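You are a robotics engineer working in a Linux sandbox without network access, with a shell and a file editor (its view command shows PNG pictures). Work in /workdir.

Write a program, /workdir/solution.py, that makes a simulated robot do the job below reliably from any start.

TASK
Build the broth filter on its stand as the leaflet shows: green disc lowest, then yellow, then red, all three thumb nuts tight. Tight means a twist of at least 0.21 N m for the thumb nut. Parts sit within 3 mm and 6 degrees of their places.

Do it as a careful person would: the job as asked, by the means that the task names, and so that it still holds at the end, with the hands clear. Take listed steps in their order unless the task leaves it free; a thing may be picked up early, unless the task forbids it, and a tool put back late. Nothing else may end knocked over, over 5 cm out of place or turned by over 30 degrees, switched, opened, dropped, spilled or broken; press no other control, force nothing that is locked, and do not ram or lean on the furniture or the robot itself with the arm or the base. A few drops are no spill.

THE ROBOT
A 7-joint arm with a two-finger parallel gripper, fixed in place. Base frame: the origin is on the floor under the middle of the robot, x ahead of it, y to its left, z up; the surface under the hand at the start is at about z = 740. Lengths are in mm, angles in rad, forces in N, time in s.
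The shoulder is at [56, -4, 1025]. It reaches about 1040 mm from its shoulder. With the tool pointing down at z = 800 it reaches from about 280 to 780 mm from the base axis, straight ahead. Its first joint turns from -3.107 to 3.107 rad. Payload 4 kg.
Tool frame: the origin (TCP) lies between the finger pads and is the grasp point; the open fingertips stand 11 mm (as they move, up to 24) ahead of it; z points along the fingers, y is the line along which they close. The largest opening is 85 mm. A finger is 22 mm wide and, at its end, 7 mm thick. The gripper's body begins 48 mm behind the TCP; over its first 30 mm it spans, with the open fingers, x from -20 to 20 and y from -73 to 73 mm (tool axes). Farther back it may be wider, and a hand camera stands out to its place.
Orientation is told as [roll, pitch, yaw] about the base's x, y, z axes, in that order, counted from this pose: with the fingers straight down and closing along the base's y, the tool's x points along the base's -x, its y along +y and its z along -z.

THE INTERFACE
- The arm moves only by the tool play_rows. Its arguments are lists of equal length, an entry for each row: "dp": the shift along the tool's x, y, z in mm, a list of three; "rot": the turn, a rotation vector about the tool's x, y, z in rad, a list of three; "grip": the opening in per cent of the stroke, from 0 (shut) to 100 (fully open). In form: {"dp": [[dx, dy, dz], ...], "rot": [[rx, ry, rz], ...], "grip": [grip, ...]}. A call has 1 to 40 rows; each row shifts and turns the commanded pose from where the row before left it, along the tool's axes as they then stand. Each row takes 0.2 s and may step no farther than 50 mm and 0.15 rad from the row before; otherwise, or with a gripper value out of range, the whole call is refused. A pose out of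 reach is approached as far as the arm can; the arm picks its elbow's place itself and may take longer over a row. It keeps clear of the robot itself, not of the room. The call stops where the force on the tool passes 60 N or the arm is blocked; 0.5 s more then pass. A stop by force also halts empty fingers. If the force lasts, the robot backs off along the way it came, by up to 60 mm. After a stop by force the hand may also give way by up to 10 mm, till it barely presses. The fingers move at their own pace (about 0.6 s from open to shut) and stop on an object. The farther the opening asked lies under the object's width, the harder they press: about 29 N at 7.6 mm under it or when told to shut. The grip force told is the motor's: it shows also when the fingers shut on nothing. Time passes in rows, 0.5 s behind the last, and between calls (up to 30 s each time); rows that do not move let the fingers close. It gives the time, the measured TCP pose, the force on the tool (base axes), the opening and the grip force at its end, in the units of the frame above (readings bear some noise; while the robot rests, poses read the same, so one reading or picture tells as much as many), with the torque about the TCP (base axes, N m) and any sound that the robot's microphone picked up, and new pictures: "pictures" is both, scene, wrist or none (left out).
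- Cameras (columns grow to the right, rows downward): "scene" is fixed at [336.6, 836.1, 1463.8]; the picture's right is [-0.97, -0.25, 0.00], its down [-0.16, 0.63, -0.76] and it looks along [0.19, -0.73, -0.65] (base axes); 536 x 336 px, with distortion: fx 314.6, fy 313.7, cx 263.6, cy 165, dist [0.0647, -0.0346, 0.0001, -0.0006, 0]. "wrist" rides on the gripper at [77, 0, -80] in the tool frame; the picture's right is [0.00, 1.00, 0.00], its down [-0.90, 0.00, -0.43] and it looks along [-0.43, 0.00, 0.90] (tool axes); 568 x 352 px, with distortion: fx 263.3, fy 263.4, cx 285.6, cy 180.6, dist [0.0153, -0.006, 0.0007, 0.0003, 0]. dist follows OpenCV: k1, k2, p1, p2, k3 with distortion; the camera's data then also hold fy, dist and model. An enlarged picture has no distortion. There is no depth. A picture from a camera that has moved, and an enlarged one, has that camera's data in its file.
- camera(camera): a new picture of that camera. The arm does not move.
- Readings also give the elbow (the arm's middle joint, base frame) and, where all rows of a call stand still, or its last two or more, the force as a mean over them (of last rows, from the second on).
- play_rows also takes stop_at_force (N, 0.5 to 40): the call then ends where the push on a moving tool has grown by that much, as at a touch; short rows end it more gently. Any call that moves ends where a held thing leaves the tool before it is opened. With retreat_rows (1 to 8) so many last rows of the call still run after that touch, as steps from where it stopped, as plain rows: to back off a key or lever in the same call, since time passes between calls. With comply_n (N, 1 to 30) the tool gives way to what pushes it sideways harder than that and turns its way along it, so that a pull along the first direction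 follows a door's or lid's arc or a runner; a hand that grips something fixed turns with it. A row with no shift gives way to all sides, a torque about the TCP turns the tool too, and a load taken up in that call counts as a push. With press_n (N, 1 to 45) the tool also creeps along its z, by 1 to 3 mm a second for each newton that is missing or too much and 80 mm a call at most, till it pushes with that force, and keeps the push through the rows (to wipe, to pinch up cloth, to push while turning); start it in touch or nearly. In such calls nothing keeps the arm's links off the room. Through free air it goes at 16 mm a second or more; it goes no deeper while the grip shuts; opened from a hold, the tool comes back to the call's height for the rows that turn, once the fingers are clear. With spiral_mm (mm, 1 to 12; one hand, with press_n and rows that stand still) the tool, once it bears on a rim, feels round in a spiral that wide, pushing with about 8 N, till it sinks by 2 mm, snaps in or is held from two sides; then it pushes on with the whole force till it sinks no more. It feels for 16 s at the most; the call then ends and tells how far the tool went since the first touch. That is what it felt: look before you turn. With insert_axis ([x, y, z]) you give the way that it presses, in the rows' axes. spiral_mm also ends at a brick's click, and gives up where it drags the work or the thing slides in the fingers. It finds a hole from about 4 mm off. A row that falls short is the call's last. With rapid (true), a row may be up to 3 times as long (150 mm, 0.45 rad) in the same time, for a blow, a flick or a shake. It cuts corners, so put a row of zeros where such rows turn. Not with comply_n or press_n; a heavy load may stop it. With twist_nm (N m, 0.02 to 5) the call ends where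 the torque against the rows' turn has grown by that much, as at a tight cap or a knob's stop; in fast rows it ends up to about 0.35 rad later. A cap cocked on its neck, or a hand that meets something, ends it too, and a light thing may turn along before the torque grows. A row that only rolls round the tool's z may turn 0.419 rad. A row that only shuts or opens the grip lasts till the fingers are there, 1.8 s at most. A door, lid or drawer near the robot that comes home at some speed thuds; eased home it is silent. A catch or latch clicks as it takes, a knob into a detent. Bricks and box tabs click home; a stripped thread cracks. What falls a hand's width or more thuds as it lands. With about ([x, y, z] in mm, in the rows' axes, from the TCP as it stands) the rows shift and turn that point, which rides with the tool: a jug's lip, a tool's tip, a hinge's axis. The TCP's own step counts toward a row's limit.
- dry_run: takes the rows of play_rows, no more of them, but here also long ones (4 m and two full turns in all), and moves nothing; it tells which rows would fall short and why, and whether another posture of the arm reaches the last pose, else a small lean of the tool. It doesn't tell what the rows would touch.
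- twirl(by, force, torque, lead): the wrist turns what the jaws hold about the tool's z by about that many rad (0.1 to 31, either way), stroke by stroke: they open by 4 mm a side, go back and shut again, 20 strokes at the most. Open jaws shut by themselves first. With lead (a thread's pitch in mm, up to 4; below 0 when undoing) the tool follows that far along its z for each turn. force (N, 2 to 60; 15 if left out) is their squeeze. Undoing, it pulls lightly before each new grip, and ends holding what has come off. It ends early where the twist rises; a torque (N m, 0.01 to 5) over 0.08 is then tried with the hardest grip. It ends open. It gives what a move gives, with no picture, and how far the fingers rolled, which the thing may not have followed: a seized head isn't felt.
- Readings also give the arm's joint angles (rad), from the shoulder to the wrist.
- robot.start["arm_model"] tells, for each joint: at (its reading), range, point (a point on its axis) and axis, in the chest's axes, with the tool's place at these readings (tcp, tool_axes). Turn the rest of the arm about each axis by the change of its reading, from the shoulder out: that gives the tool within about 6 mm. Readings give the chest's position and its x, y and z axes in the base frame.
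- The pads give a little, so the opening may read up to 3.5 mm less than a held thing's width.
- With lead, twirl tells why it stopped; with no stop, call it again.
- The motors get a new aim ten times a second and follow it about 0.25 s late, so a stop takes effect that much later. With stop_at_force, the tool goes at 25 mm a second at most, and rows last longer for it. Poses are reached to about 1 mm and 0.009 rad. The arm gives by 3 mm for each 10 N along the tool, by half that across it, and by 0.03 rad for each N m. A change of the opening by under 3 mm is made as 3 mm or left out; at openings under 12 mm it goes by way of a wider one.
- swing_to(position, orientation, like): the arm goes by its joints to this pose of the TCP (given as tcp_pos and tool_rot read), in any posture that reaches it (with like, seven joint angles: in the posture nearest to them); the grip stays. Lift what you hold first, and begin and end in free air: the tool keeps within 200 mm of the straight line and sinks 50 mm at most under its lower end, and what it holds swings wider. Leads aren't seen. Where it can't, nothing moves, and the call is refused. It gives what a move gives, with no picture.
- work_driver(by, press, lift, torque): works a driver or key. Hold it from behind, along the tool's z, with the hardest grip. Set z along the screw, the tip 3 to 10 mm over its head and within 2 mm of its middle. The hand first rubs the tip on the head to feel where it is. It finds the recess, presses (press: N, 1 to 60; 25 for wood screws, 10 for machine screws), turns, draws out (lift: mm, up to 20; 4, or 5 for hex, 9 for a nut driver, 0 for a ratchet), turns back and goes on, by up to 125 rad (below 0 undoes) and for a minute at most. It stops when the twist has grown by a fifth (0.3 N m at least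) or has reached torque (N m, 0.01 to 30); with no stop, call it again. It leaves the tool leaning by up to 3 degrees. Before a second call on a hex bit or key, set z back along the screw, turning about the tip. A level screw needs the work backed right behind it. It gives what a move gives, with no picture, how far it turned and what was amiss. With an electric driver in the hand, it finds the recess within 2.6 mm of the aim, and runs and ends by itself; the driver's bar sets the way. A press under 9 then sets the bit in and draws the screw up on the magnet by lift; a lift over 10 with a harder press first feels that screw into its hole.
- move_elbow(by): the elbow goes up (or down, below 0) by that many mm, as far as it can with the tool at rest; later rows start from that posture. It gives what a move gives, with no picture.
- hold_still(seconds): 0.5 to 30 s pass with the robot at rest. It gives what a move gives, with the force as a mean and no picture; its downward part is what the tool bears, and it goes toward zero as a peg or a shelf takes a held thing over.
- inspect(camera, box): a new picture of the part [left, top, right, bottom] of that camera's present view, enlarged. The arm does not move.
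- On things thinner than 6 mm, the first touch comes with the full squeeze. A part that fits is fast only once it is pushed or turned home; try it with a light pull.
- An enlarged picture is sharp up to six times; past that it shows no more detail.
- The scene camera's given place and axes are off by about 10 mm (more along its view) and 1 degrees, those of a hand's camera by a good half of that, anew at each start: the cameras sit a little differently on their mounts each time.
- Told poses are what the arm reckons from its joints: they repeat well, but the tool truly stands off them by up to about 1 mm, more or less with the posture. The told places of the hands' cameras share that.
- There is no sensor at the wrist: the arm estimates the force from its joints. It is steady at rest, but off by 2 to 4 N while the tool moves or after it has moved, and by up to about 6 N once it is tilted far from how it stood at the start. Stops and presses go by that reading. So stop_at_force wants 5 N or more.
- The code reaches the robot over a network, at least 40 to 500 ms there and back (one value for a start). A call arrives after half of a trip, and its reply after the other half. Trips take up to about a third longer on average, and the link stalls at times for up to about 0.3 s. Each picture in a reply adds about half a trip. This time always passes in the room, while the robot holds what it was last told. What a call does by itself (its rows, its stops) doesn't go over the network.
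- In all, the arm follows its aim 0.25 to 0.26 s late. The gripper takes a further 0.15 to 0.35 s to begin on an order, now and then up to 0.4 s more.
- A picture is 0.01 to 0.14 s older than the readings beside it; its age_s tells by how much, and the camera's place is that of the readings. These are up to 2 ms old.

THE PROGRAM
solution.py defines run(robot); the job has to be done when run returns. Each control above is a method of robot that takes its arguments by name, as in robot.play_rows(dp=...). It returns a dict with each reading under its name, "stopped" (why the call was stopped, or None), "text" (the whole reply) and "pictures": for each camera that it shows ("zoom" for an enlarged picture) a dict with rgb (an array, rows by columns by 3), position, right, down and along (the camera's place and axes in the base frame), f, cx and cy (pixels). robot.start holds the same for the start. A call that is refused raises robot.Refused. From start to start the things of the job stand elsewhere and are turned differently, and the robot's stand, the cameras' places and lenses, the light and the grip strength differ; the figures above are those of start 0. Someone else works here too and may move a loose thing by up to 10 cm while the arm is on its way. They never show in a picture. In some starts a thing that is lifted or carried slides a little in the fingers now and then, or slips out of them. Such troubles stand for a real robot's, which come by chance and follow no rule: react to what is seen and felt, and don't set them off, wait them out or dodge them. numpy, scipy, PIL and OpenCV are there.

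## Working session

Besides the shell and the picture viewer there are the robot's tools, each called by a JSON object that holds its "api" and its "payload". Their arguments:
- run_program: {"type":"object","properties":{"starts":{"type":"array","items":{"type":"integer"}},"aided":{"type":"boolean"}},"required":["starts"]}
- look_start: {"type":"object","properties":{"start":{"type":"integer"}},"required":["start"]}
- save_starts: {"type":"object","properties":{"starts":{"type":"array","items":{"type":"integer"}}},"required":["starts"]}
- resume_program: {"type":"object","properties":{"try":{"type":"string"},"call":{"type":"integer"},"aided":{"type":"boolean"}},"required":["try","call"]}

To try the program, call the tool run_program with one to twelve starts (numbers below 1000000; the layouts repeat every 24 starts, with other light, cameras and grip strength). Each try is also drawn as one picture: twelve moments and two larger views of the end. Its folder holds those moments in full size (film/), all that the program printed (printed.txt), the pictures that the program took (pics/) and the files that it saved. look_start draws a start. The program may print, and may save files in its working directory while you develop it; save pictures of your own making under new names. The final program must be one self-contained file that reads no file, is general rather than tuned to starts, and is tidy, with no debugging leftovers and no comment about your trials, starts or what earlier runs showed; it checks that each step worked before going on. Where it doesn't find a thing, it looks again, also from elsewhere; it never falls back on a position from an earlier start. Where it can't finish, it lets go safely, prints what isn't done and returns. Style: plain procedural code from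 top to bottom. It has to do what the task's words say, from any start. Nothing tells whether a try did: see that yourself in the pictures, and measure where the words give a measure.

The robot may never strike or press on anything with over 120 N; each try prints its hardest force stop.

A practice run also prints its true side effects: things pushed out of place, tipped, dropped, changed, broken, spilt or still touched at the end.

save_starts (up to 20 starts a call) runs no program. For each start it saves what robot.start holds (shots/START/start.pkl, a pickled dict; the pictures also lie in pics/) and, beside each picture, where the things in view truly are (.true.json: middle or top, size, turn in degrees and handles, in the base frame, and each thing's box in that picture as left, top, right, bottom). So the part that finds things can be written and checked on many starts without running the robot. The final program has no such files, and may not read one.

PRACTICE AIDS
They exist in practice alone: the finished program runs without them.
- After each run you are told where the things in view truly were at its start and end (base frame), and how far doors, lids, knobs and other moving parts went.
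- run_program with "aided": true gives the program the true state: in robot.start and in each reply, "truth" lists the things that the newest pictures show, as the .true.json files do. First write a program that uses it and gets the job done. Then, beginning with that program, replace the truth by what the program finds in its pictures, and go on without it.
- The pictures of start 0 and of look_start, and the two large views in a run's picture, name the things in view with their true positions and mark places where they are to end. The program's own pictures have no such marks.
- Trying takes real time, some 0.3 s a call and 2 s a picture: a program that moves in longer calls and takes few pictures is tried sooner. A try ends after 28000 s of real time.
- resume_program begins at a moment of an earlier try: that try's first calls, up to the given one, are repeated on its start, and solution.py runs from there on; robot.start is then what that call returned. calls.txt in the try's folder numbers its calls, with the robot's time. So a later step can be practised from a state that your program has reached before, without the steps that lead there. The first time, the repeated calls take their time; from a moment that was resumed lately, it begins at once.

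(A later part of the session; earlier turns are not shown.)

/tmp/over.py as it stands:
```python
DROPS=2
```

```bash
cd /workdir && cat src/a_head.py src/b_parts.py
```

```text
"""Builds the broth filter on its stand, in the order of the leaflet.

Lengths are in mm, angles in rad, forces in N. A pose is a 4 x 4 matrix in the base frame.
A part's own frame lies in the middle of its underside, with z up along its axis.
"""
from collections import Counter
from itertools import product
from types import SimpleNamespace as Record

import cv2
import numpy as np
from scipy.optimize import least_squares
from scipy.spatial import ConvexHull, cKDTree
from scipy.spatial.transform import Rotation

X, Y, Z = np.eye(3)
TABLE = 740.0
ROD_CIRCLE, ROD_TOP, PLATE_TOP, RECESS_FLOOR = 76.0, 268.0, 24.0, 18.0
BLOCK, BLOCK_TOP = (164.0, 124.0), 12.0
RODS = [ROD_CIRCLE * np.array([np.cos(a), np.sin(a), 0.0]) for a in np.radians([0, 120, 240])]
STROKE = 85.0

# All that the program knows at the moment: the arm's readings, the things, what is held.
now = Record()


class Trouble(Exception):
    """A step did not work out."""


class NoWay(Trouble):
    """The arm cannot get to a pose."""


# ---------------------------------------------------------------- poses

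def unit(v):
    return v / np.maximum(np.linalg.norm(v, axis=-1, keepdims=True), 1e-9)


def shift(v):
    pose = np.eye(4)
    pose[:3, 3] = v
    return pose


def turn(rotvec):
    pose = np.eye(4)
    pose[:3, :3] = cv2.Rodrigues(np.asarray(rotvec, float))[0]
    return pose


def turn_between(a, b):
    """The rotation vector, in the axes of pose a, that turns it into pose b."""
    return Rotation.from_matrix(a[:3, :3].T @ b[:3, :3]).as_rotvec()


def apply(pose, points):
    return np.asarray(points, float) @ pose[:3, :3].T + pose[:3, 3]


def inverse(pose):
    return np.linalg.inv(pose)


def heading_of(pose):
    return np.arctan2(pose[1, 0], pose[0, 0])


def tilt_of(pose):
    return np.arccos(np.clip(pose[2, 2], -1, 1))


def apart(a, b):
    """The level distance between two poses."""
    return np.linalg.norm(a[:2, 3] - b[:2, 3])


def is_near(a, b, within):
    """Whether two poses agree within so many mm, and in their turn within as many hundredths of a rad."""
    return max(np.linalg.norm(a[:3, 3] - b[:3, 3]), 100 * np.linalg.norm(turn_between(a, b))) < within


def hand_axes(heading, pitch=0.0):
    """Fingers down and the camera's side toward heading; a pitch over 0 raises that side."""
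    return turn(Z * heading) @ turn(X * np.pi) @ turn(Y * pitch)


def between(a, b, shares):
    """Poses on the straight way from a to b."""
    move, rotvec = b[:3, 3] - a[:3, 3], turn_between(a, b)
    return [shift(move * s) @ a @ turn(rotvec * s) for s in shares]


def circle(radius, height, count):
    a = np.arange(count) * 2 * np.pi / count
    return np.stack([radius * np.cos(a), radius * np.sin(a), np.full(count, float(height))], 1)


# ---------------------------------------------------------------- the parts' shapes

def turned(outline, rims, flanks=(), at=(0, 0, 0)):
    """A turned body: its (radius, height) outline, the rims and the flanks that show as edges."""
    section = np.zeros((1200, 240), np.uint8)
    cv2.fillPoly(section, [np.round(4 * np.array(outline) + [0, 8]).astype(np.int32)], 1)
    section = cv2.erode(section, np.ones((5, 5), np.uint8))
    return Record(outline=np.array(outline, float), rims=rims, flanks=flanks, section=section,
                  at=np.array(at, float))


def tube(inner, outer, low, high):
    return [(inner, low), (outer, low), (outer, high), (inner, high)]


def ears(low, high):
    rims = [(11.5, high - 0.3), (11.5, low + 0.3), (6.2, high), (4.4, high - 1.6)]
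    return [turned(tube(4.6, 11.5, low, high - 0.4), rims, at=rod) for rod in RODS]


def shape(bodies, lines=(), filling=()):
    """A part made of turned bodies, with its straight edges and a cloud of surface points."""
    cloud = [np.reshape(filling, (-1, 3))]
    for body in bodies:
        for a, b in zip(body.outline, np.roll(body.outline, -1, 0)):
            for radius, height in np.linspace(a, b, int(np.linalg.norm(b - a) / 9) + 1, endpoint=False):
                if radius > 0.8 * body.outline[:, 0].max():
                    cloud.append(body.at + circle(radius, height, max(6, int(radius * 0.8))))
    cloud = np.vstack(cloud)
    return Record(bodies=bodies, lines=lines, cloud=cloud, height=cloud[:, 2].max(),
                  radius=np.linalg.norm(cloud[:, :2], axis=1).max())


def sides(corners, height):
    return list(zip(corners + Z * height, np.roll(corners, -1, 0) + Z * height))


def arms(low, high):
    return [rod * share + unit(np.cross(Z, rod)) * aside + Z * height for rod in RODS
            for share in (0.53, 0.63, 0.73, 0.83) for aside in (-5, 5) for height in (low, high)]


PLATE_CORNERS = np.array([[-65.0, -90, 0], [95, -90, 0], [95, 90, 0], [-65, 90, 0]])
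BLOCK_CORNERS = np.array([[-1, -1, 0], [1, -1, 0], [1, 1, 0], [-1, 1, 0]]) * [*BLOCK, 0] / 2
DISC = shape([turned([(0, 10.5), (32, 10.5), (32, 0), (35, 0), (36, 1.3), (36, 24.7), (35, 26), (32, 26),
                      (32, 14), (0, 14)], [(36, 24.7), (32, 26), (36, 1.3)], [(36, 3, 23)])])
SHAPES = {
    "green": DISC, "yellow": DISC, "red": DISC,
    "sleeve": shape([turned(tube(4.8, 9, 0.4, 84.6), [(9, 84.5), (5.2, 85), (4.4, 84.2), (9, 0.5)],
                            [(9, 3, 82)])]),
    "beaker": shape([turned([(0, 0), (32, 0), (32, 82), (30, 82), (30, 2), (0, 2)],
                            [(32, 81.7), (30.8, 81.7), (32, 0.7)], [(32, 5, 78)])]),
    "ring": shape([turned([(38.5, 0), (41.5, 0), (41.5, 18), (38.5, 18), (36.6, 16), (36.6, 10.5),
                           (32, 10.5), (32, 7.5), (36.6, 7.5), (36.6, 2)],
                          [(41.5, 17.8), (41.5, 0.2), (32, 10.3), (32, 7.7)], [(41.5, 2, 16)])]),
    "washer": shape([turned(tube(4.8, 11, 0.4, 7.6), [(11, 7.5), (11, 0.5), (5.3, 8), (4.45, 7.2)],
                            [(11, 2, 6)])]),
    "nut": shape([turned([(4.5, 0), (8.5, 0), (8.5, 5), (13.7, 5), (13.7, 16), (4.5, 16)],
                         [(13.6, 15.7), (13.6, 5.2), (5.1, 16), (4, 15), (8.5, 0.3), (5.1, 0), (4, 1)], [(13.9, 6, 15)])]),
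    "funnel": shape([turned([(5.8, 0), (36, 0), (36, 25), (35, 26), (32, 26), (32, 11), (5.8, 4)],
                            [(36, 25), (31.8, 25.8), (5.8, 4), (36, 0.5)])] + ears(0, 11),
                    filling=arms(1, 10)),
    "hopper": shape([turned([(32, 0), (36, 0), (36, 30), (43, 58), (40, 58), (32, 30)],
                            [(43, 57.8), (40, 58), (36, 0.7)])] + ears(11, 22), filling=arms(12, 21)),
    "stand": shape([turned(tube(0, 4, PLATE_TOP, ROD_TOP), [(3, ROD_TOP), (4, ROD_TOP - 1.6)],
                           [(4, 60, ROD_TOP - 3)], at=rod) for rod in RODS]
                   + [turned(tube(33.5, 36, RECESS_FLOOR, PLATE_TOP - 2), [(33.5, PLATE_TOP - 2)])],
                   lines=sides(PLATE_CORNERS, 0) + sides(PLATE_CORNERS, PLATE_TOP),
                   filling=[(x, y, PLATE_TOP) for x in np.linspace(-65, 95, 15) for y in np.linspace(-90, 90, 17)]),
    "block": shape([], lines=sides(BLOCK_CORNERS, BLOCK_TOP),
                   filling=[(x, y, BLOCK_TOP) for x in np.linspace(-0.5, 0.5, 24) * BLOCK[0]
                            for y in np.linspace(-0.5, 0.5, 18) * BLOCK[1]]),
    "peg": shape([turned(tube(0, 4, 0, 24), [])]),
    "rods": shape([turned(tube(0, 4, ROD_TOP - 90, ROD_TOP), [(3, ROD_TOP), (4, ROD_TOP - 19)],
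                          [(4, ROD_TOP - 18, ROD_TOP - 2), (4, ROD_TOP - 80, ROD_TOP - 20)], at=rod) for rod in RODS]),
}
SYMMETRIC = ("green", "yellow", "red", "ring", "washer", "sleeve")
EARED = ("funnel", "hopper")
NEEDED = {"stand": 1, "sleeve": 3, "beaker": 1, "funnel": 1, "ring": 4, "green": 1, "yellow": 1, "red": 1,
          "hopper": 1, "washer": 3, "nut": 3}


def loose(kind, pose, **more):
    """A thing that lies about. One that is built in also has a seat, which is its pose in the stand's frame."""
    return Record(kind=kind, pose=pose, seat=None, tried=[], **more)


def things_of(kind):
    return [thing for thing in now.things if thing.kind == kind]


def forget(thing):
    """Drops a thing from the known ones and notes where to look for it."""
    now.things = [other for other in now.things if other is not thing]
    now.last_seen[thing.kind] = thing.pose[:3, 3] * [1, 1, 0] + Z * TABLE
```

```bash
cd /workdir && cat src/c_arm.py
```

```text
# ---------------------------------------------------------------- the arm

def note(reply):
    """Keeps the readings of a reply. The aim is the pose that the motors were last told."""
    now.pose = shift(reply["tcp_pos"])
    now.pose[:3, :3] = Rotation.from_euler("xyz", reply["tool_rot"]).as_matrix() @ np.diag([-1.0, 1, -1])
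    now.aim = now.pose
    now.force = np.array(reply["contact_force"])
    now.twist = float(np.array(reply["wrist_torque"]) @ now.pose[:3, 2])
    now.gap = reply["finger_gap"]
    now.joints = np.array(reply["joint angles"])
    return reply


def learn_arm(start):
    """Takes the lengths of the arm's links from its model."""
    model = start["arm_model"]
    point = np.array(model["point"]) + start["chest position"]
    now.shoulder = np.array([point[0, 0], point[0, 1], point[1, 2]])
    now.upper, now.fore = np.linalg.norm(point[3] - point[1]), np.linalg.norm(point[5] - point[3])
    now.wrist = np.linalg.norm(np.array(model["tcp"]) + start["chest position"] - point[5])


def posture(pose, nearest=315):
    """The joint angles for a tool pose with the elbow up, or None where it is too near a limit or the robot's body."""
    wrist = pose[:3, 3] - now.wrist * pose[:3, 2] - now.shoulder
    span = np.linalg.norm(wrist)
    cosine = (span ** 2 - now.upper ** 2 - now.fore ** 2) / (2 * now.upper * now.fore)
    if not np.cos(2.42) < cosine < np.cos(0.3) or np.hypot(pose[0, 3], pose[1, 3]) < nearest:
        return None
    q1, q4 = np.arctan2(wrist[1], wrist[0]), np.arccos(cosine)
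    q2 = np.arccos(wrist[2] / span) - np.arctan2(now.fore * np.sin(q4), now.upper + now.fore * cosine)
    m = (turn(Z * q1) @ turn(Y * (q2 + q4))).T @ pose @ turn(Z * np.pi)
    q5, q6, q7 = -np.arctan2(m[1, 2], m[0, 2]), np.arccos(m[2, 2]), -np.arctan2(m[2, 1], -m[2, 0])
    if q2 < -0.3 or abs(q1) > 1.9 or abs(q5) > 1.7 or not 0.35 < q6 < 1.98 or abs(q7) > 2.8:
        return None
    return np.array([q1, q2, 0, q4, q5, q6, q7])


def arm_at(q):
    """The elbow's place and the tool's pose for joint angles."""
    elbow = (shift(now.shoulder) @ turn(Z * q[0]) @ turn(Y * q[1]) @ shift(Z * now.upper) @ turn(-Z * q[2]))
    tool = (elbow @ turn(Y * q[3]) @ shift(Z * now.fore) @ turn(-Z * q[4]) @ turn(Y * q[5])
            @ turn(-Z * (q[6] + np.pi)) @ shift(Z * now.wrist))
    return elbow[:3, 3], tool


def tip_reach(gap):
    """How far the fingertips stand ahead of the TCP at an opening."""
    return np.sqrt(57.2 ** 2 - (gap / 2 - 5.2) ** 2) - 32.9


def mirrored(boxes):
    return np.array(boxes + [((a[0], -b[1], a[2]), (b[0], -a[1], b[2])) for a, b in boxes], float)


def finger_outline(gap):
    """What the camera sees of the fingers, as boxes in the tool frame: (low corner, high corner)."""
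    tip, half = tip_reach(gap), gap / 2
    return mirrored([((-11, half, tip - 40), (11, half + 7, tip)), ((-9, half, tip - 40), (9, half + 12.5, tip - 6)),
                     ((-18, half, tip - 60), (18, half + 30, tip - 40))])


def finger_boxes(gap):
    """The room that the fingers take, whose backs widen like wedges."""
    tip, half = tip_reach(gap), gap / 2
    return mirrored([((-11, half, tip - 40), (11, half + 7, tip))]
                    + [((-9, half, tip - 40), (9, half + back, tip - up)) for up, back in ((6, 15), (15, 20), (27, 26))]
                    + [((-18, max(half - 12, 0), tip - 60), (18, half + 30, tip - 40)),
                       ((-18, 0, -105), (18, 60 + 13 * gap / STROKE, tip - 60))])


# The palm, the camera on its bracket, the housing behind it and the plug box on the far side.
HAND_BOXES = np.array([((-22, -40, -100), (22, 40, -48)), ((37, -14, -130), (98, 14, -81)),
                       ((35, -47, -168), (82, 47, -135)), ((-54, -19, -125), (-30, 19, -84))], float)


def hand_corners(gap):
    boxes = np.vstack([finger_boxes(gap), HAND_BOXES])
    corners = [np.stack([boxes[:, i, 0], boxes[:, j, 1], boxes[:, k, 2]], 1)
               for i in (0, 1) for j in (0, 1) for k in (0, 1)]
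    return np.vstack(corners + [circle(46, -now.wrist, 8)])


def obstacles(leaving_out=()):
    """Surface points of all known things that stand still."""
    clouds = [apply(t.pose, SHAPES[t.kind].cloud) for t in now.things
              if t is not now.held and not any(t is other for other in leaving_out)]
    return np.vstack(clouds + [np.zeros(3)])


def segment_distance(points, a, b):
    share = np.clip((points - a) @ (b - a) / ((b - a) @ (b - a)), 0, 1)
    return np.linalg.norm(points - a - share[:, None] * (b - a), axis=1).min()


def clearance(pose, gap, points, q=None, load=None):
    """How near the hand, its load (points in the tool frame) and the arm come to points."""
    local = apply(inverse(pose), points)
    room = min(60, segment_distance(local, -Z * 110, -Z * 250) - 39,
               segment_distance(local, -Z * 260, -Z * now.wrist) - 48)
    near = local[np.linalg.norm(local + Z * 40, axis=1) < 220]
    boxes = np.vstack([finger_boxes(gap), HAND_BOXES])
    if load is not None:
        boxes = np.vstack([boxes, [(load.min(0), load.max(0))]])
    if len(near):
        outside = np.maximum(boxes[:, 0] - near[:, None], near[:, None] - boxes[:, 1])
        room = min(room, np.sqrt((np.maximum(outside, 0) ** 2).sum(2).min()))
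    if q is not None:
        elbow = arm_at(q)[0]
        room = min(room, segment_distance(points, elbow, apply(pose, -Z * now.wrist)) - 65,
                   segment_distance(points, now.shoulder, elbow) - 70)
    return room


def overhang(pose, gap):
    """How far the hand stands out over the area that the things span, toward walls and leaflet."""
    corners = apply(pose, hand_corners(gap))[:, :2]
    return max(0.0, (corners @ now.area[:, :2].T + now.area[:, 2]).max())


def play(poses, gaps=None, **options):
    """Runs the tool through poses, with an opening for each. Returns why it was stopped, or None."""
    gaps = [now.opening] * len(poses) if gaps is None else gaps
    for first in range(0, len(poses), 40):
        path, now.opening = [now.aim] + poses[first:first + 40], gaps[first:first + 40][-1]
        steps = list(zip(path, path[1:]))
        reply = note(now.robot.play_rows(
            dp=[(a[:3, :3].T @ (b[:3, 3] - a[:3, 3])).round(4).tolist() for a, b in steps],
            rot=[turn_between(a, b).round(6).tolist() for a, b in steps],
            grip=[100 * gap / STROKE for gap in gaps[first:first + 40]], **options))
        if now.held is not None:
            check_hold()
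        if reply["stopped"]:
            return reply["stopped"]
        if "out of reach" not in reply["text"]:
            lag = np.linalg.norm(now.pose[:3, 3] - path[-1][:3, 3])
            now.aim = between(path[-1], now.pose, [0.3 / max(1.2, lag)])[0] if lag < 12 else now.pose
    return None


def paced(way, step):
    """Rows along a list of poses, at most step apart and eased in and out."""
    lengths = [max(np.linalg.norm(b[:3, 3] - a[:3, 3]) / step, np.linalg.norm(turn_between(a, b)) / 0.13, 1e-6)
               for a, b in zip(way, way[1:])]
    marks = np.r_[0, np.cumsum(lengths)]
    count = int(np.ceil(marks[-1])) + (1 if marks[-1] > 1 else 0)
    speeds = np.ones(count)
    speeds[[0, -1]] = 0.5
    rows = []
    for mark in np.cumsum(speeds) / speeds.sum() * marks[-1]:
        i = min(np.searchsorted(marks, mark), len(lengths)) - 1
        rows += between(way[i], way[i + 1], [(mark - marks[i]) / lengths[i]])
    return rows


def move(pose, step=30.0, **options):
    """Goes straight to a pose. Returns why it was stopped, or None."""
    return play(paced([now.aim, pose], step), **options)


def feel_to(pose, force, step=5.0):
    """Goes gently to a pose. Tells whether it met something: the force reading is rough, so a touch has to repeat."""
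    touch = None
    for _ in range(5):
        stopped = move(pose, step, stop_at_force=force)
        if not stopped:
            return False
        if "force" not in stopped or (touch is not None and is_near(now.pose, touch, 1.3)):
            break
        touch = now.pose
    return True


def set_gap(gap):
    play([now.aim], [float(np.clip(gap, 0, STROKE))])


def raised(pose, height):
    """The pose lifted to a height, and drawn toward the robot as far as its reach asks."""
    inward = unit((now.shoulder - pose[:3, 3]) * [1, 1, 0])
    for pull in (0, 20, -20, 40, -40, 70, -70, 100, 140, 180, 230):
        lifted = shift(Z * max(0, height - pose[2, 3]) + inward * pull) @ pose
        if posture(lifted) is not None:
            return lifted
    return None


def rise(by, step=30.0):
    """Goes up by so much, or by as much of it as the arm can."""
    for share in (1, 0.8, 0.6, 0.4):
        pose = raised(now.aim, now.aim[2, 3] + by * share)
        if pose is not None:
            return move(pose, step)
    return move(shift(Z * by / 2) @ now.aim, step)


def straight_way(a, b):
    return between(a, b, np.linspace(0, 1, int(np.linalg.norm(b[:3, 3] - a[:3, 3]) / 9) + 2))


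def joint_way(a, b):
    """Poses between two reachable ones, as the joints turn evenly."""
    qa, qb = posture(a), posture(b)
    count = int(np.abs(qb - qa).max() / 0.05 + np.linalg.norm(b[:3, 3] - a[:3, 3]) / 9) + 2
    return [arm_at(q)[1] for q in np.linspace(qa, qb, count)]


def load_points():
    return None if now.held is None else apply(now.in_hand, SHAPES[now.held.kind].cloud)


def spare_room(legs, gap, points, load, least):
    """By how much a way of three legs (up, across, down) stays farther from the things than it has to."""
    start, goal = legs[0][0], legs[2][-1]
    near = [min(28.0, clearance(pose, gap, points, posture(pose), load)) - 3 for pose in (start, goal)]
    allowed = max(overhang(start, gap), overhang(goal, gap), 60) + 10
    spare = np.inf
    for number, leg in enumerate(legs):
        i = 0
        while i < len(leg) and spare > least:
            pose = leg[i]
            room = clearance(pose, gap, points, posture(pose), load)
            if room < min(near + [9]):
                return -np.inf
            wanted = (near[0], min(28, near[0] + apart(pose, start) / 5, near[1] + apart(pose, goal) / 5), near[1])[number]
            spare = min(spare, room - wanted, (allowed - overhang(pose, gap)) / 4,
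                        pose[2, 3] - min(start[2, 3], goal[2, 3], TABLE + 170) + 12)
            i += max(1, int(room / 14))
    return spare


def way_to(goal):
    """The lowest way to a pose that keeps clear of the things."""
    start, points, load = now.aim, obstacles(), load_points()
    gap = max(now.gap, now.opening)
    best = (-25, None)
    lowest = max(min(start[2, 3], goal[2, 3]), TABLE + 190 if apart(start, goal) > 70 else 0)
    for height in np.arange(lowest, max(start[2, 3], goal[2, 3], 1170) + 40, 40):
        for pulls in ((0, 0), (0, 90), (90, 0), (90, 90)):
            a, b = (raised(shift(unit((now.shoulder - p[:3, 3]) * [1, 1, 0]) * pull) @ p, height)
                    for p, pull in zip((start, goal), pulls))
            if a is None or b is None:
                continue
            legs = [straight_way(start, a), joint_way(a, b), straight_way(b, goal)]
            spare = spare_room(legs, gap, points, load, best[0])
            if spare > best[0]:
                best = (spare, legs[0] + legs[1] + legs[2])
            if spare >= 0:
                return best[1]
    if best[1] is None:
        raise NoWay("there is no clear way for the arm")
    return best[1]


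def travel(goal):
    """Goes to a pose round or over the things. Where there is most room, a strayed elbow is put back up."""
    way, stopped = way_to(goal), None
    if abs(now.joints[2]) > 0.4:
        points, load = obstacles(), load_points()
        room = [clearance(pose, now.gap, points, None, load) for pose in way[::4]]
        if max(room) > 45:
            i = 4 * int(np.argmax(room))
            stopped = (i and play(paced(way[:i + 1], 42.0))) or swing(way[i])
            way = [now.aim] + way[min(i + 1, len(way) - 1):]
    stopped = stopped or play(paced(way, 42.0))
    if not stopped and not is_near(now.pose, goal, 8):
        stopped = swing(goal)
    if stopped:
        raise Trouble(f"the arm was stopped on its way ({stopped})")
    if not is_near(now.pose, goal, 15):
        raise NoWay("the arm fell short")
    lag = np.linalg.norm(now.pose[:3, 3] - now.aim[:3, 3])
    now.aim = between(now.pose, now.aim, [0.7 / max(0.7, lag)])[0]


def visits(poses):
    """Goes to one pose after the other, and passes over those that the arm cannot get to."""
    for pose in poses:
        try:
            travel(pose)
        except NoWay:
            continue
        yield pose


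def swing(pose):
    """Goes to a pose by the joints, with the elbow up, if that way is clear. Returns why it was stopped, or None."""
    goal, points, load = posture(pose), obstacles(), load_points()
    if goal is None or any(clearance(arm_at(q)[1], now.gap, points, q, load) < 20 for q in np.linspace(now.joints, goal, 30)):
        return None
    angles = Rotation.from_matrix(pose[:3, :3] @ np.diag([-1.0, 1, -1])).as_euler("xyz")
    try:
        reply = note(now.robot.swing_to(position=pose[:3, 3].tolist(), orientation=angles.tolist(),
                                        like=posture(pose).tolist()))
    except now.robot.Refused:
        return None
    if is_near(now.pose, pose, 2.5):
        now.aim = pose
    return reply["stopped"]
```

```bash
cd /workdir && cat src/g_grasp.py src/i_nuts.py; cat dev/e12.py; cat mk.sh build.sh
```

```text
# ---------------------------------------------------------------- choosing grasps

def grip(width, opening, tip, waist, offset=0.0, roll=0.0, pitch=0.0):
    """How a part is taken: the heights on it of the fingertips and of the pinch, and for a wall its radius."""
    return Record(width=width, opening=opening, snug=opening if offset else min(opening, width + 9),
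                  tip=tip, waist=waist, offset=offset, roll=roll, pitch=pitch)


GRIPS = {"sleeve": grip(18, 40, 50, 60, pitch=-0.7), "beaker": grip(64, 82, 60, 60), "funnel": grip(72, 85, 13, 19),
         "green": grip(72, 85, 12, 15), "yellow": grip(72, 85, 12, 15), "red": grip(72, 85, 12, 15),
         "ring": grip(6.5, 22, 11.6, 13, offset=38.2), "hopper": grip(5, 22, 37, 46, offset=35.1, roll=0.245),
         "washer": grip(22, 33, 0.5, 4), "nut": grip(28, 40, 6.5, 10.5)}
SWIVEL = 0.83
ON_RODS = {"sleeve": 0.0, "washer": 0.0, "nut": 0.0, "funnel": 0.0, "hopper": 11.0}


def grasp_of(kind, side, lean):
    """The tool's pose in a part's frame, with the camera toward the part's x and the pads centred on the part."""
    hold = GRIPS[kind]
    pitch = hold.pitch + lean
    slope, bite = abs(np.tan(pitch)) + 1e-6, min(15, 0.6 * (SHAPES[kind].height - hold.tip))
    from_corner = (min(bite / slope, 22 / np.cos(pitch) - bite * slope) - bite * slope) / 2
    tip = [np.sign(pitch) * (11 * np.cos(pitch) - from_corner), side * hold.offset, hold.tip + 11 * abs(np.sin(pitch))]
    return shift(tip) @ turn(-X * side * hold.roll) @ hand_axes(0, pitch) @ shift(-Z * tip_reach(hold.width))


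def hand_cost(poses, gap, points):
    """How ill the hand fits at some poses: out of reach, near things, or out toward a wall."""
    cost = 0.0
    for pose in poses:
        q = posture(pose, 265)
        if q is None or apply(pose, hand_corners(gap))[:, 2].min() < TABLE:
            return np.inf
        room = clearance(pose, gap, points, q)
        if room < 1.5:
            return np.inf
        cost = max(cost, max(0, 18 - room) ** 2 / 25 + max(0, overhang(pose, gap) - 25) ** 2 / 70
                   + 0.15 * q[6] ** 2 + 0.5 * q[4] ** 2 + 20 * max(0, 0.45 - q[3]))
    return cost


def entry_height(kind, seat):
    """How far over its seat a part begins to bear on the rods or on what lies under it."""
    return ROD_TOP - ON_RODS[kind] - seat[2, 3] if kind in ON_RODS else 6.0 if kind == "beaker" else 7.5


def wrench_heading(seat):
    """The hand's heading at a nut's rod that keeps both fingers as far from the hopper as can be."""
    heading = heading_of(now.stand.pose) + np.arctan2(seat[1, 3], seat[0, 3])
    return heading if np.cos(heading - azimuth_of((now.stand.pose @ seat)[:3, 3])) > 0 else heading + np.pi


def best_seating(kind, seat, in_hand, points):
    """The cost of seating a part that is held so, and the seat turned as suits the hand best."""
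    spins = np.radians(np.arange(0, 360, 120 if kind in EARED else 10))
    entry, options = entry_height(kind, seat), []
    heights = (0, entry / 2, entry + 25)
    if kind == "nut":
        spins = [wrench_heading(seat) + SWIVEL - heading_of(now.stand.pose @ seat @ inverse(in_hand))]
        heights = (entry, entry + 25)
    for spin in spins:
        pose = now.stand.pose @ seat @ turn(Z * spin) @ inverse(in_hand)
        way = [shift(Z * up) @ pose for up in heights]
        options.append((hand_cost(way, GRIPS[kind].opening, points), seat @ turn(Z * spin)))
    return min(options, key=lambda option: option[0])


def choose_grasp(thing, seat):
    """The best tool pose in an upright thing's frame, or None, and whether it serves to seat the thing as well."""
    kind, points, picks = thing.kind, obstacles([thing]), []
    for lean in (0, 0.14, -0.14, 0.28, -0.28, 0.45, -0.45, 0.62, -0.62):
        for side in (1, -1) if GRIPS[kind].offset else (1,):
            for spin in range(0, 360, 10):
                grasp = turn(Z * np.radians(spin)) @ grasp_of(kind, side, lean)
                way = [thing.pose @ grasp, shift(Z * 45) @ thing.pose @ grasp]
                cost = hand_cost(way, GRIPS[kind].opening, points) + 14 * abs(lean)
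                cost += sum(8 for tried in thing.tried if is_near(grasp, tried, 40))
                if cost < np.inf:
                    picks.append((cost, grasp, (lean, side, spin % 120 if kind in EARED else 0)))
    if not picks:
        return None, False
    picks.sort(key=lambda pick: pick[0])
    best, seatings = (picks[0][0] + 14, picks[0][1], False), {}
    for cost, grasp, hold in picks:
        if cost < best[0] and abs(hold[0]) <= (0 if kind == "nut" else 0.3):
            if hold not in seatings:
                seatings[hold] = best_seating(kind, seat, inverse(grasp), points)[0]
            if cost + seatings[hold] < best[0]:
                best = (cost + seatings[hold], grasp, True)
    return best[1:]


def righting_grasp(thing):
    """The best tool pose, in the frame of a thing that does not stand upright, for setting it upright, or None."""
    kind, hold, points, picks = thing.kind, GRIPS[thing.kind], obstacles([thing]), []
    own, over = apply(thing.pose, SHAPES[kind].cloud), tilt_of(thing.pose) > 2.8
    poses = [thing.pose] + [flipped(kind, thing.pose)] * int(kind in SYMMETRIC and tilt_of(thing.pose) > 1.2)
    waists = [SHAPES[kind].height - hold.waist if over and hold.waist > 30 else hold.waist] + [74] * (kind == "sleeve")
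    for pose, waist in product(poses, waists):
        axis = pose[:3, 2]
        for heading in np.arctan2(axis[1], axis[0]) + np.arange(0, 2 * np.pi, np.pi / 8 if over else np.pi):
            for pitch, side in product(np.arange(-1.05, 1.1, 0.15), (1, -1) if hold.offset else (0,)):
                axes = shift(apply(pose, Z * waist)) @ hand_axes(heading, pitch)
                lean = np.arccos(np.clip(-axes[:3, 2] @ axis, -1, 1))
                for depth, aside in product((8, 5, 2.5, 1, -0.5), (0, 4, -4, 7, -7)):
                    tool = axes @ shift([aside, side * hold.offset, depth - tip_reach(hold.width)])
                    cost = (6 * pitch ** 2 + 6 * min(lean, 1) ** 2 + 25 * max(0, lean - 0.8) + 50 / (depth + 2) ** 2
                            + aside ** 2 / 16 + 0.2 * (waist - waists[0])
                            + sum(8 for tried in thing.tried if is_near(pose @ tried, tool, 20)))
                    picks.append((cost, tool, pose))
    best = (np.inf, None, None)
    for cost, tool, pose in sorted(picks, key=lambda pick: pick[0]):
        way = [tool @ shift(-Z * back) for back in (0, 12, 30)]
        if cost < best[0] and min(clearance(step, hold.snug, own) for step in way) > 1:
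            best = min(best, (cost + hand_cost(way, hold.snug, points), tool, pose), key=lambda pick: pick[0])
    if best[1] is None:
        return None
    thing.pose = best[2]
    return inverse(thing.pose) @ best[1]


def clearing_drag(thing):
    """The tool's pose with the shut fingertips on top of a thing, and the way that draws it to where there is more room."""
    own, points, options = apply(thing.pose, SHAPES[thing.kind].cloud), obstacles([thing]), []
    in_the_way = cKDTree(points[points[:, 2] > max(TABLE, own[:, 2].min()) + 5, :2])
    way = max(circle(1, 0, 16), key=lambda way: np.sqrt(np.minimum(in_the_way.query((own + 18 * way)[:, :2])[0], 35)).mean())
    for share, heading, pitch in product((0.5, 0.3, 0.7, 0.15, 0.85), np.arange(16) * np.pi / 8, (0, 0.25, -0.25, 0.5, -0.5)):
        spot = np.r_[apply(thing.pose, Z * share * SHAPES[thing.kind].height)[:2], own[:, 2].max()]
        axes = hand_axes(heading, pitch)
        tool = shift(spot) @ axes @ shift([8 * np.sign(pitch), 0, -tip_reach(0)])
        cost = hand_cost([shift(Z * 40) @ tool, tool, shift(15 * way) @ tool, shift(30 * way) @ tool], 0, points)
        options.append((cost + 10 * abs(pitch) + 8 * abs(share - 0.5) - 2 * abs(axes[:3, 0] @ way), tool))
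    cost, tool = min(options, key=lambda option: option[0])
    if cost == np.inf:
        raise Trouble(f"the {thing.kind} cannot be reached as it lies")
    return tool, way


def putting_down(place):
    """The tool's pose that puts the held thing on a place of the table, as nearly upright as the hand allows."""
    kind, points, options = now.held.kind, obstacles(), []
    for spin in np.radians(np.arange(0, 360, 15)):
        upright = turn(Z * spin) @ inverse(now.in_hand)
        lean = np.pi - tilt_of(upright)
        for allowed in {min(lean, most) for most in (0.6, 0.8, 0.95, 1.1, 1.25, 1.4)}:
            pose = turn(unit(np.cross(upright[:3, 2], -Z)) * (lean - allowed)) @ upright
            part = pose @ now.in_hand
            pose = rested(kind, shift(place[:3, 3] - middle_of(kind, part)) @ part, TABLE) @ inverse(now.in_hand)
            corners = np.vstack([hand_corners(GRIPS[kind].width), hand_corners(GRIPS[kind].opening)])
            drop = max(0, TABLE + 0.5 - apply(pose, corners)[:, 2].min())
            pose = shift(Z * drop) @ pose
            cost = hand_cost([pose, shift(Z * 45) @ pose], GRIPS[kind].opening, points)
            options.append((cost + 60 * (lean - allowed) + drop, pose))
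    cost, pose = min(options, key=lambda option: option[0])
    if cost == np.inf:
        raise Trouble(f"the {kind} cannot be put down")
    return pose


def free_place(thing):
    """A pose on the table, among the places where the parts lay, that is clear and easy to reach."""
    points, table = obstacles([thing]), ConvexHull(now.spread).equations
    grid = np.stack(np.meshgrid(np.arange(-600, 800, 15.0), np.arange(-800, 800, 15.0)), -1).reshape(-1, 2)
    grid = grid[(grid @ table[:, :2].T + table[:, 2]).max(1) < -SHAPES[thing.kind].radius - 20]
    room = cKDTree(points[:, :2]).query(grid)[0] - SHAPES[thing.kind].radius
    tall = cKDTree(apply(now.stand.pose, RODS)[:, :2]).query(grid)[0]
    span = np.linalg.norm(grid - now.shoulder[:2], axis=1)
    cost = (3 * np.maximum(0, 70 - room) + np.maximum(0, 170 - tall) + np.maximum(0, np.abs(span - 510) - 70)
            + 0.05 * np.linalg.norm(grid - thing.pose[:2, 3], axis=1))
    return shift([*grid[cost.argmin()], TABLE])


# ---------------------------------------------------------------- the thumb nuts

LEAD = 1.35 / (2 * np.pi)
NUT_SEAT = PLATE_TOP + 231.0
NUT_OPEN = 35.0
TWIST = 0.3


def wrench_pose(nut, swivel, rise=0.0):
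    """The tool's pose at a nut on its rod, at a height that serves all along the thread."""
    place = apply(now.stand.pose, [*nut.seat[:2, 3], NUT_SEAT + 1.0 + rise]) + nut.offset
    return shift(place) @ turn(Z * (wrench_heading(nut.seat) + swivel)) @ grasp_of("nut", 1, 0)


def roll_rows(nut, start, end):
    return [wrench_pose(nut, swivel) for swivel in np.linspace(start, end, int(abs(end - start) / 0.23) + 2)[1:]]


def sight_nut(nut, reach):
    """Measures a nut on its rod from both ends of a stroke. Returns how far it is over its washer."""
    hopper, views = things_of("hopper")[0], []
    shown = np.vstack([apply(t.pose, SHAPES[t.kind].cloud) for t in (nut, hopper)])
    rise = max(0.0, now.aim[2, 3] - wrench_pose(nut, 0)[2, 3])
    if now.opening != NUT_OPEN:
        set_gap(NUT_OPEN)
    for swivel in (-SWIVEL, SWIVEL):
        if not is_near(now.aim, wrench_pose(nut, swivel, rise), 6):
            move(wrench_pose(nut, swivel, rise))
        views.append(close_up(shown, 5))
    pose = best_shift(views[1], "hopper", hopper.pose, 5)
    for _ in range(2):
        pose, quality = fit(views, "hopper", pose, [2, 2, 1, 0.002, 0.002, 0.02])
    if quality < 0.2:
        raise Trouble("the stand is not where it was")
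    stand = pose @ inverse(hopper.seat)
    set_stand(shift([*stand[:2, 3], TABLE]) @ turn(Z * heading_of(stand)))
    seen = best_shift(views[1], "nut", stand @ nut.seat, reach, (Z, now.pose[:3, 1] * 1.5 / reach))
    for _ in range(2):
        seen, quality = fit(views, "nut", seen, [1.5, 1.5, 1.5, 0, 0, 0])
    if quality < 0.22:
        nut.tried.append(now.pose)
        if len(nut.tried) > 1:
            forget(nut)
        raise Trouble("the nut is not on its rod")
    nut.seat[2, 3] = (inverse(stand) @ seen)[2, 3]
    nut.pose = now.stand.pose @ nut.seat
    nut.offset = (seen[:3, 3] - nut.pose[:3, 3]) * [1, 1, 0]
    return nut.seat[2, 3] - NUT_SEAT


def check_nut(stopped=None):
    if stopped or not 24 < now.gap < 31:
        raise Trouble("the fingers lost the nut on its rod")


def turn_on(nut, strokes):
    """Turns a nut on by some strokes, which are short so that the fingers clear the hopper. Ends holding it."""
    forth, back = roll_rows(nut, SWIVEL, -SWIVEL), roll_rows(nut, -SWIVEL, SWIVEL)
    move(back[-1])
    for done in range(0, strokes, 2):
        count, skip = min(2, strokes - done), 0 if done else 1 + len(back)
        poses = ([forth[-1]] + back + [back[-1]] + forth) * count
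        gaps = ([NUT_OPEN] * (1 + len(back)) + [0.0] * (1 + len(forth))) * count
        check_nut(play(poses[skip:], gaps[skip:]))


def run_down(nut):
    """Turns a nut down its thread till it meets its washer, but no farther: one nut alone would tilt the hopper."""
    for _ in range(6):
        strokes = min(16, round((sight_nut(nut, 3) - 0.2) / (2 * SWIVEL * LEAD)))
        if strokes > 0:
            turn_on(nut, strokes)
            nut.seat[2, 3] -= strokes * 2 * SWIVEL * LEAD
            nut.pose = now.stand.pose @ nut.seat
        if strokes < 5:
            return
    raise Trouble("a nut does not go down its thread")


def start_nut(seat):
    """Gives the held nut its first turn on the rod, and leaves it there."""
    nut, rod = now.held, now.stand.pose @ seat
    play([rod @ shift(-Z * LEAD * angle) @ turn(-Z * angle) @ inverse(rod) @ now.aim
          for angle in np.linspace(0, 2 * SWIVEL, 15)[1:]])
    nut.seat, nut.offset, nut.tried = shift([*seat[:2, 3], ROD_TOP - 6]), np.zeros(3), []
    now.held, nut.pose = None, now.stand.pose @ nut.seat


def leave_nut():
    set_gap(NUT_OPEN)
    rise(26)


def holds_twist(nut):
    """Takes a nut anew and tries to turn it on. Tells whether it withstood the twist."""
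    back = roll_rows(nut, -SWIVEL, SWIVEL)
    check_nut(play([now.aim] + back + [back[-1]], [NUT_OPEN] * (1 + len(back)) + [0.0]))
    stopped = play(roll_rows(nut, SWIVEL, -SWIVEL), twist_nm=TWIST)
    check_nut()
    return bool(stopped)


def tighten():
    """Draws the nuts down in turn, till all three withstand the twist one after the other."""
    nuts, in_a_row = [nut for nut in things_of("nut") if nut.seat is not None], 0
    for visit in range(24):
        nut = nuts[visit % 3]
        now.opening = NUT_OPEN
        travel(wrench_pose(nut, -SWIVEL, 22))
        run_down(nut)
        turn_on(nut, 2 if visit < 3 else 1)
        in_a_row = in_a_row + 1 if holds_twist(nut) else 0
        leave_nut()
        if in_a_row == 3:
            return
    raise Trouble("the nuts did not get tight")
# full run with checkpoints and, with DROPS, deliberate drops.  RESUME: run name prefix; the checkpoint is matched by pose
RESUME=None
LAST=99
DROPS=1
import glob,os
_print=print
def print(*a):
    _print(f'#{now.robot.n}',*a);DETAIL.append('!! '+' '.join(map(str,a)))
_match=match
def match(view,kind,point,reach):
    p,s=_match(view,kind,point,reach);MATCH.append((now.robot.n,kind,point,p,s));return p,s
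MATCH=[]
_confirm=confirm
def confirm(thing):
    ok=_confirm(thing);FITS.append((now.robot.n,'conf',thing.kind,thing.pose,ok));DETAIL.append(f'   conf {thing.kind} {middle_of(thing.kind,thing.pose).round().tolist()} tilt {np.degrees(tilt_of(thing.pose)):.0f} {ok}');return ok
_study=study
def study(thing):
    ok=_study(thing);m=middle_of(thing.kind,thing.pose);DETAIL.append(f'   study {thing.kind} {m.round(1).tolist()} tilt {np.degrees(tilt_of(thing.pose)):.0f} {ok} true {tr(NAME.get(thing.kind,thing.kind),m)}');return ok
class Enough(Exception): pass
_take=take
def take(kind,seat):
    i=19-len(steps_left())
    if i>LAST: raise Enough()
    checkpoint(i);return _take(kind,seat)
_tighten=tighten
def tighten():
    checkpoint(19);return _tighten()
_seat_held=seat_held
DROPPED=set()
def seat_held(seat):
    i=19-len(steps_left())
    if DROPS and i not in DROPPED and i in PLAN:
        DROPPED.add(i);kind=now.held.kind
        c,s=best_seating(kind,seat,now.in_hand,obstacles())
        rows=paced(way_to(now.stand.pose@shift(Z*(entry_height(kind,s)+25))@s@inverse(now.in_hand)),42.0)
        anywhere=RNG.random()<0.3;ok=[k for k,p in enumerate(rows) if apart(p,now.stand.pose)>(95 if anywhere else 150) and (anywhere or p[2,3]<1010)] or [0]
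        k=ok[int(RNG.random()*len(ok))]
        print(f'DROP {kind} at {rows[k][:3,3].round().tolist()}')
        rows=rows[:k+4];play(rows,[0.0]*min(k,len(rows))+[min(85,GRIPS[kind].width+12)]*(len(rows)-min(k,len(rows))))
        thing=now.held;now.held=None;thing.pose=now.pose@now.in_hand;forget(thing);raise Trouble('dropped')
    return _seat_held(seat)
def experiment(robot):
    global RNG,PLAN
    RNG=np.random.default_rng(int(abs(robot.start['tcp_pos'][0])*10));PLAN=set(RNG.choice(19,DROPS,replace=False).tolist())
    try:
        if RESUME:
            for path in sorted(glob.glob(f'/workdir/runs/{RESUME}*/ckpt.pkl')):
                for n,b in pickle.load(open(path,'rb')).items():
                    if np.linalg.norm(pickle.loads(b)[1]['pose'][:3,3]-robot.start['tcp_pos'])<0.3: found=(os.path.basename(os.path.dirname(path)),n)
            restore(robot,*found)
        else: begin(robot);prepare()
        build();print('DONE')
    except Enough: print('ENOUGH')
    except Trouble as e: print('STOPPED',e)
    finally: pickle.dump(MATCH,open('match.pkl','wb'))
    withdraw()
#!/bin/bash
# mk.sh file 'A=..;B=..'  -> dev build with overrides
cd /workdir; echo "$2" | tr ';' '\n' > /tmp/over.py; ./build.sh dev $1 /tmp/over.py
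#!/bin/bash
# build.sh            -> final solution.py ; build.sh dev [experiment files] -> with hooks
cd /workdir
if [ "$1" = dev ]; then shift; cat src/*.py dev/hook.py "$@" > solution.py; else cat src/*.py > solution.py; fi
python -c "import ast;ast.parse(open('solution.py').read())" && wc -l solution.py
```

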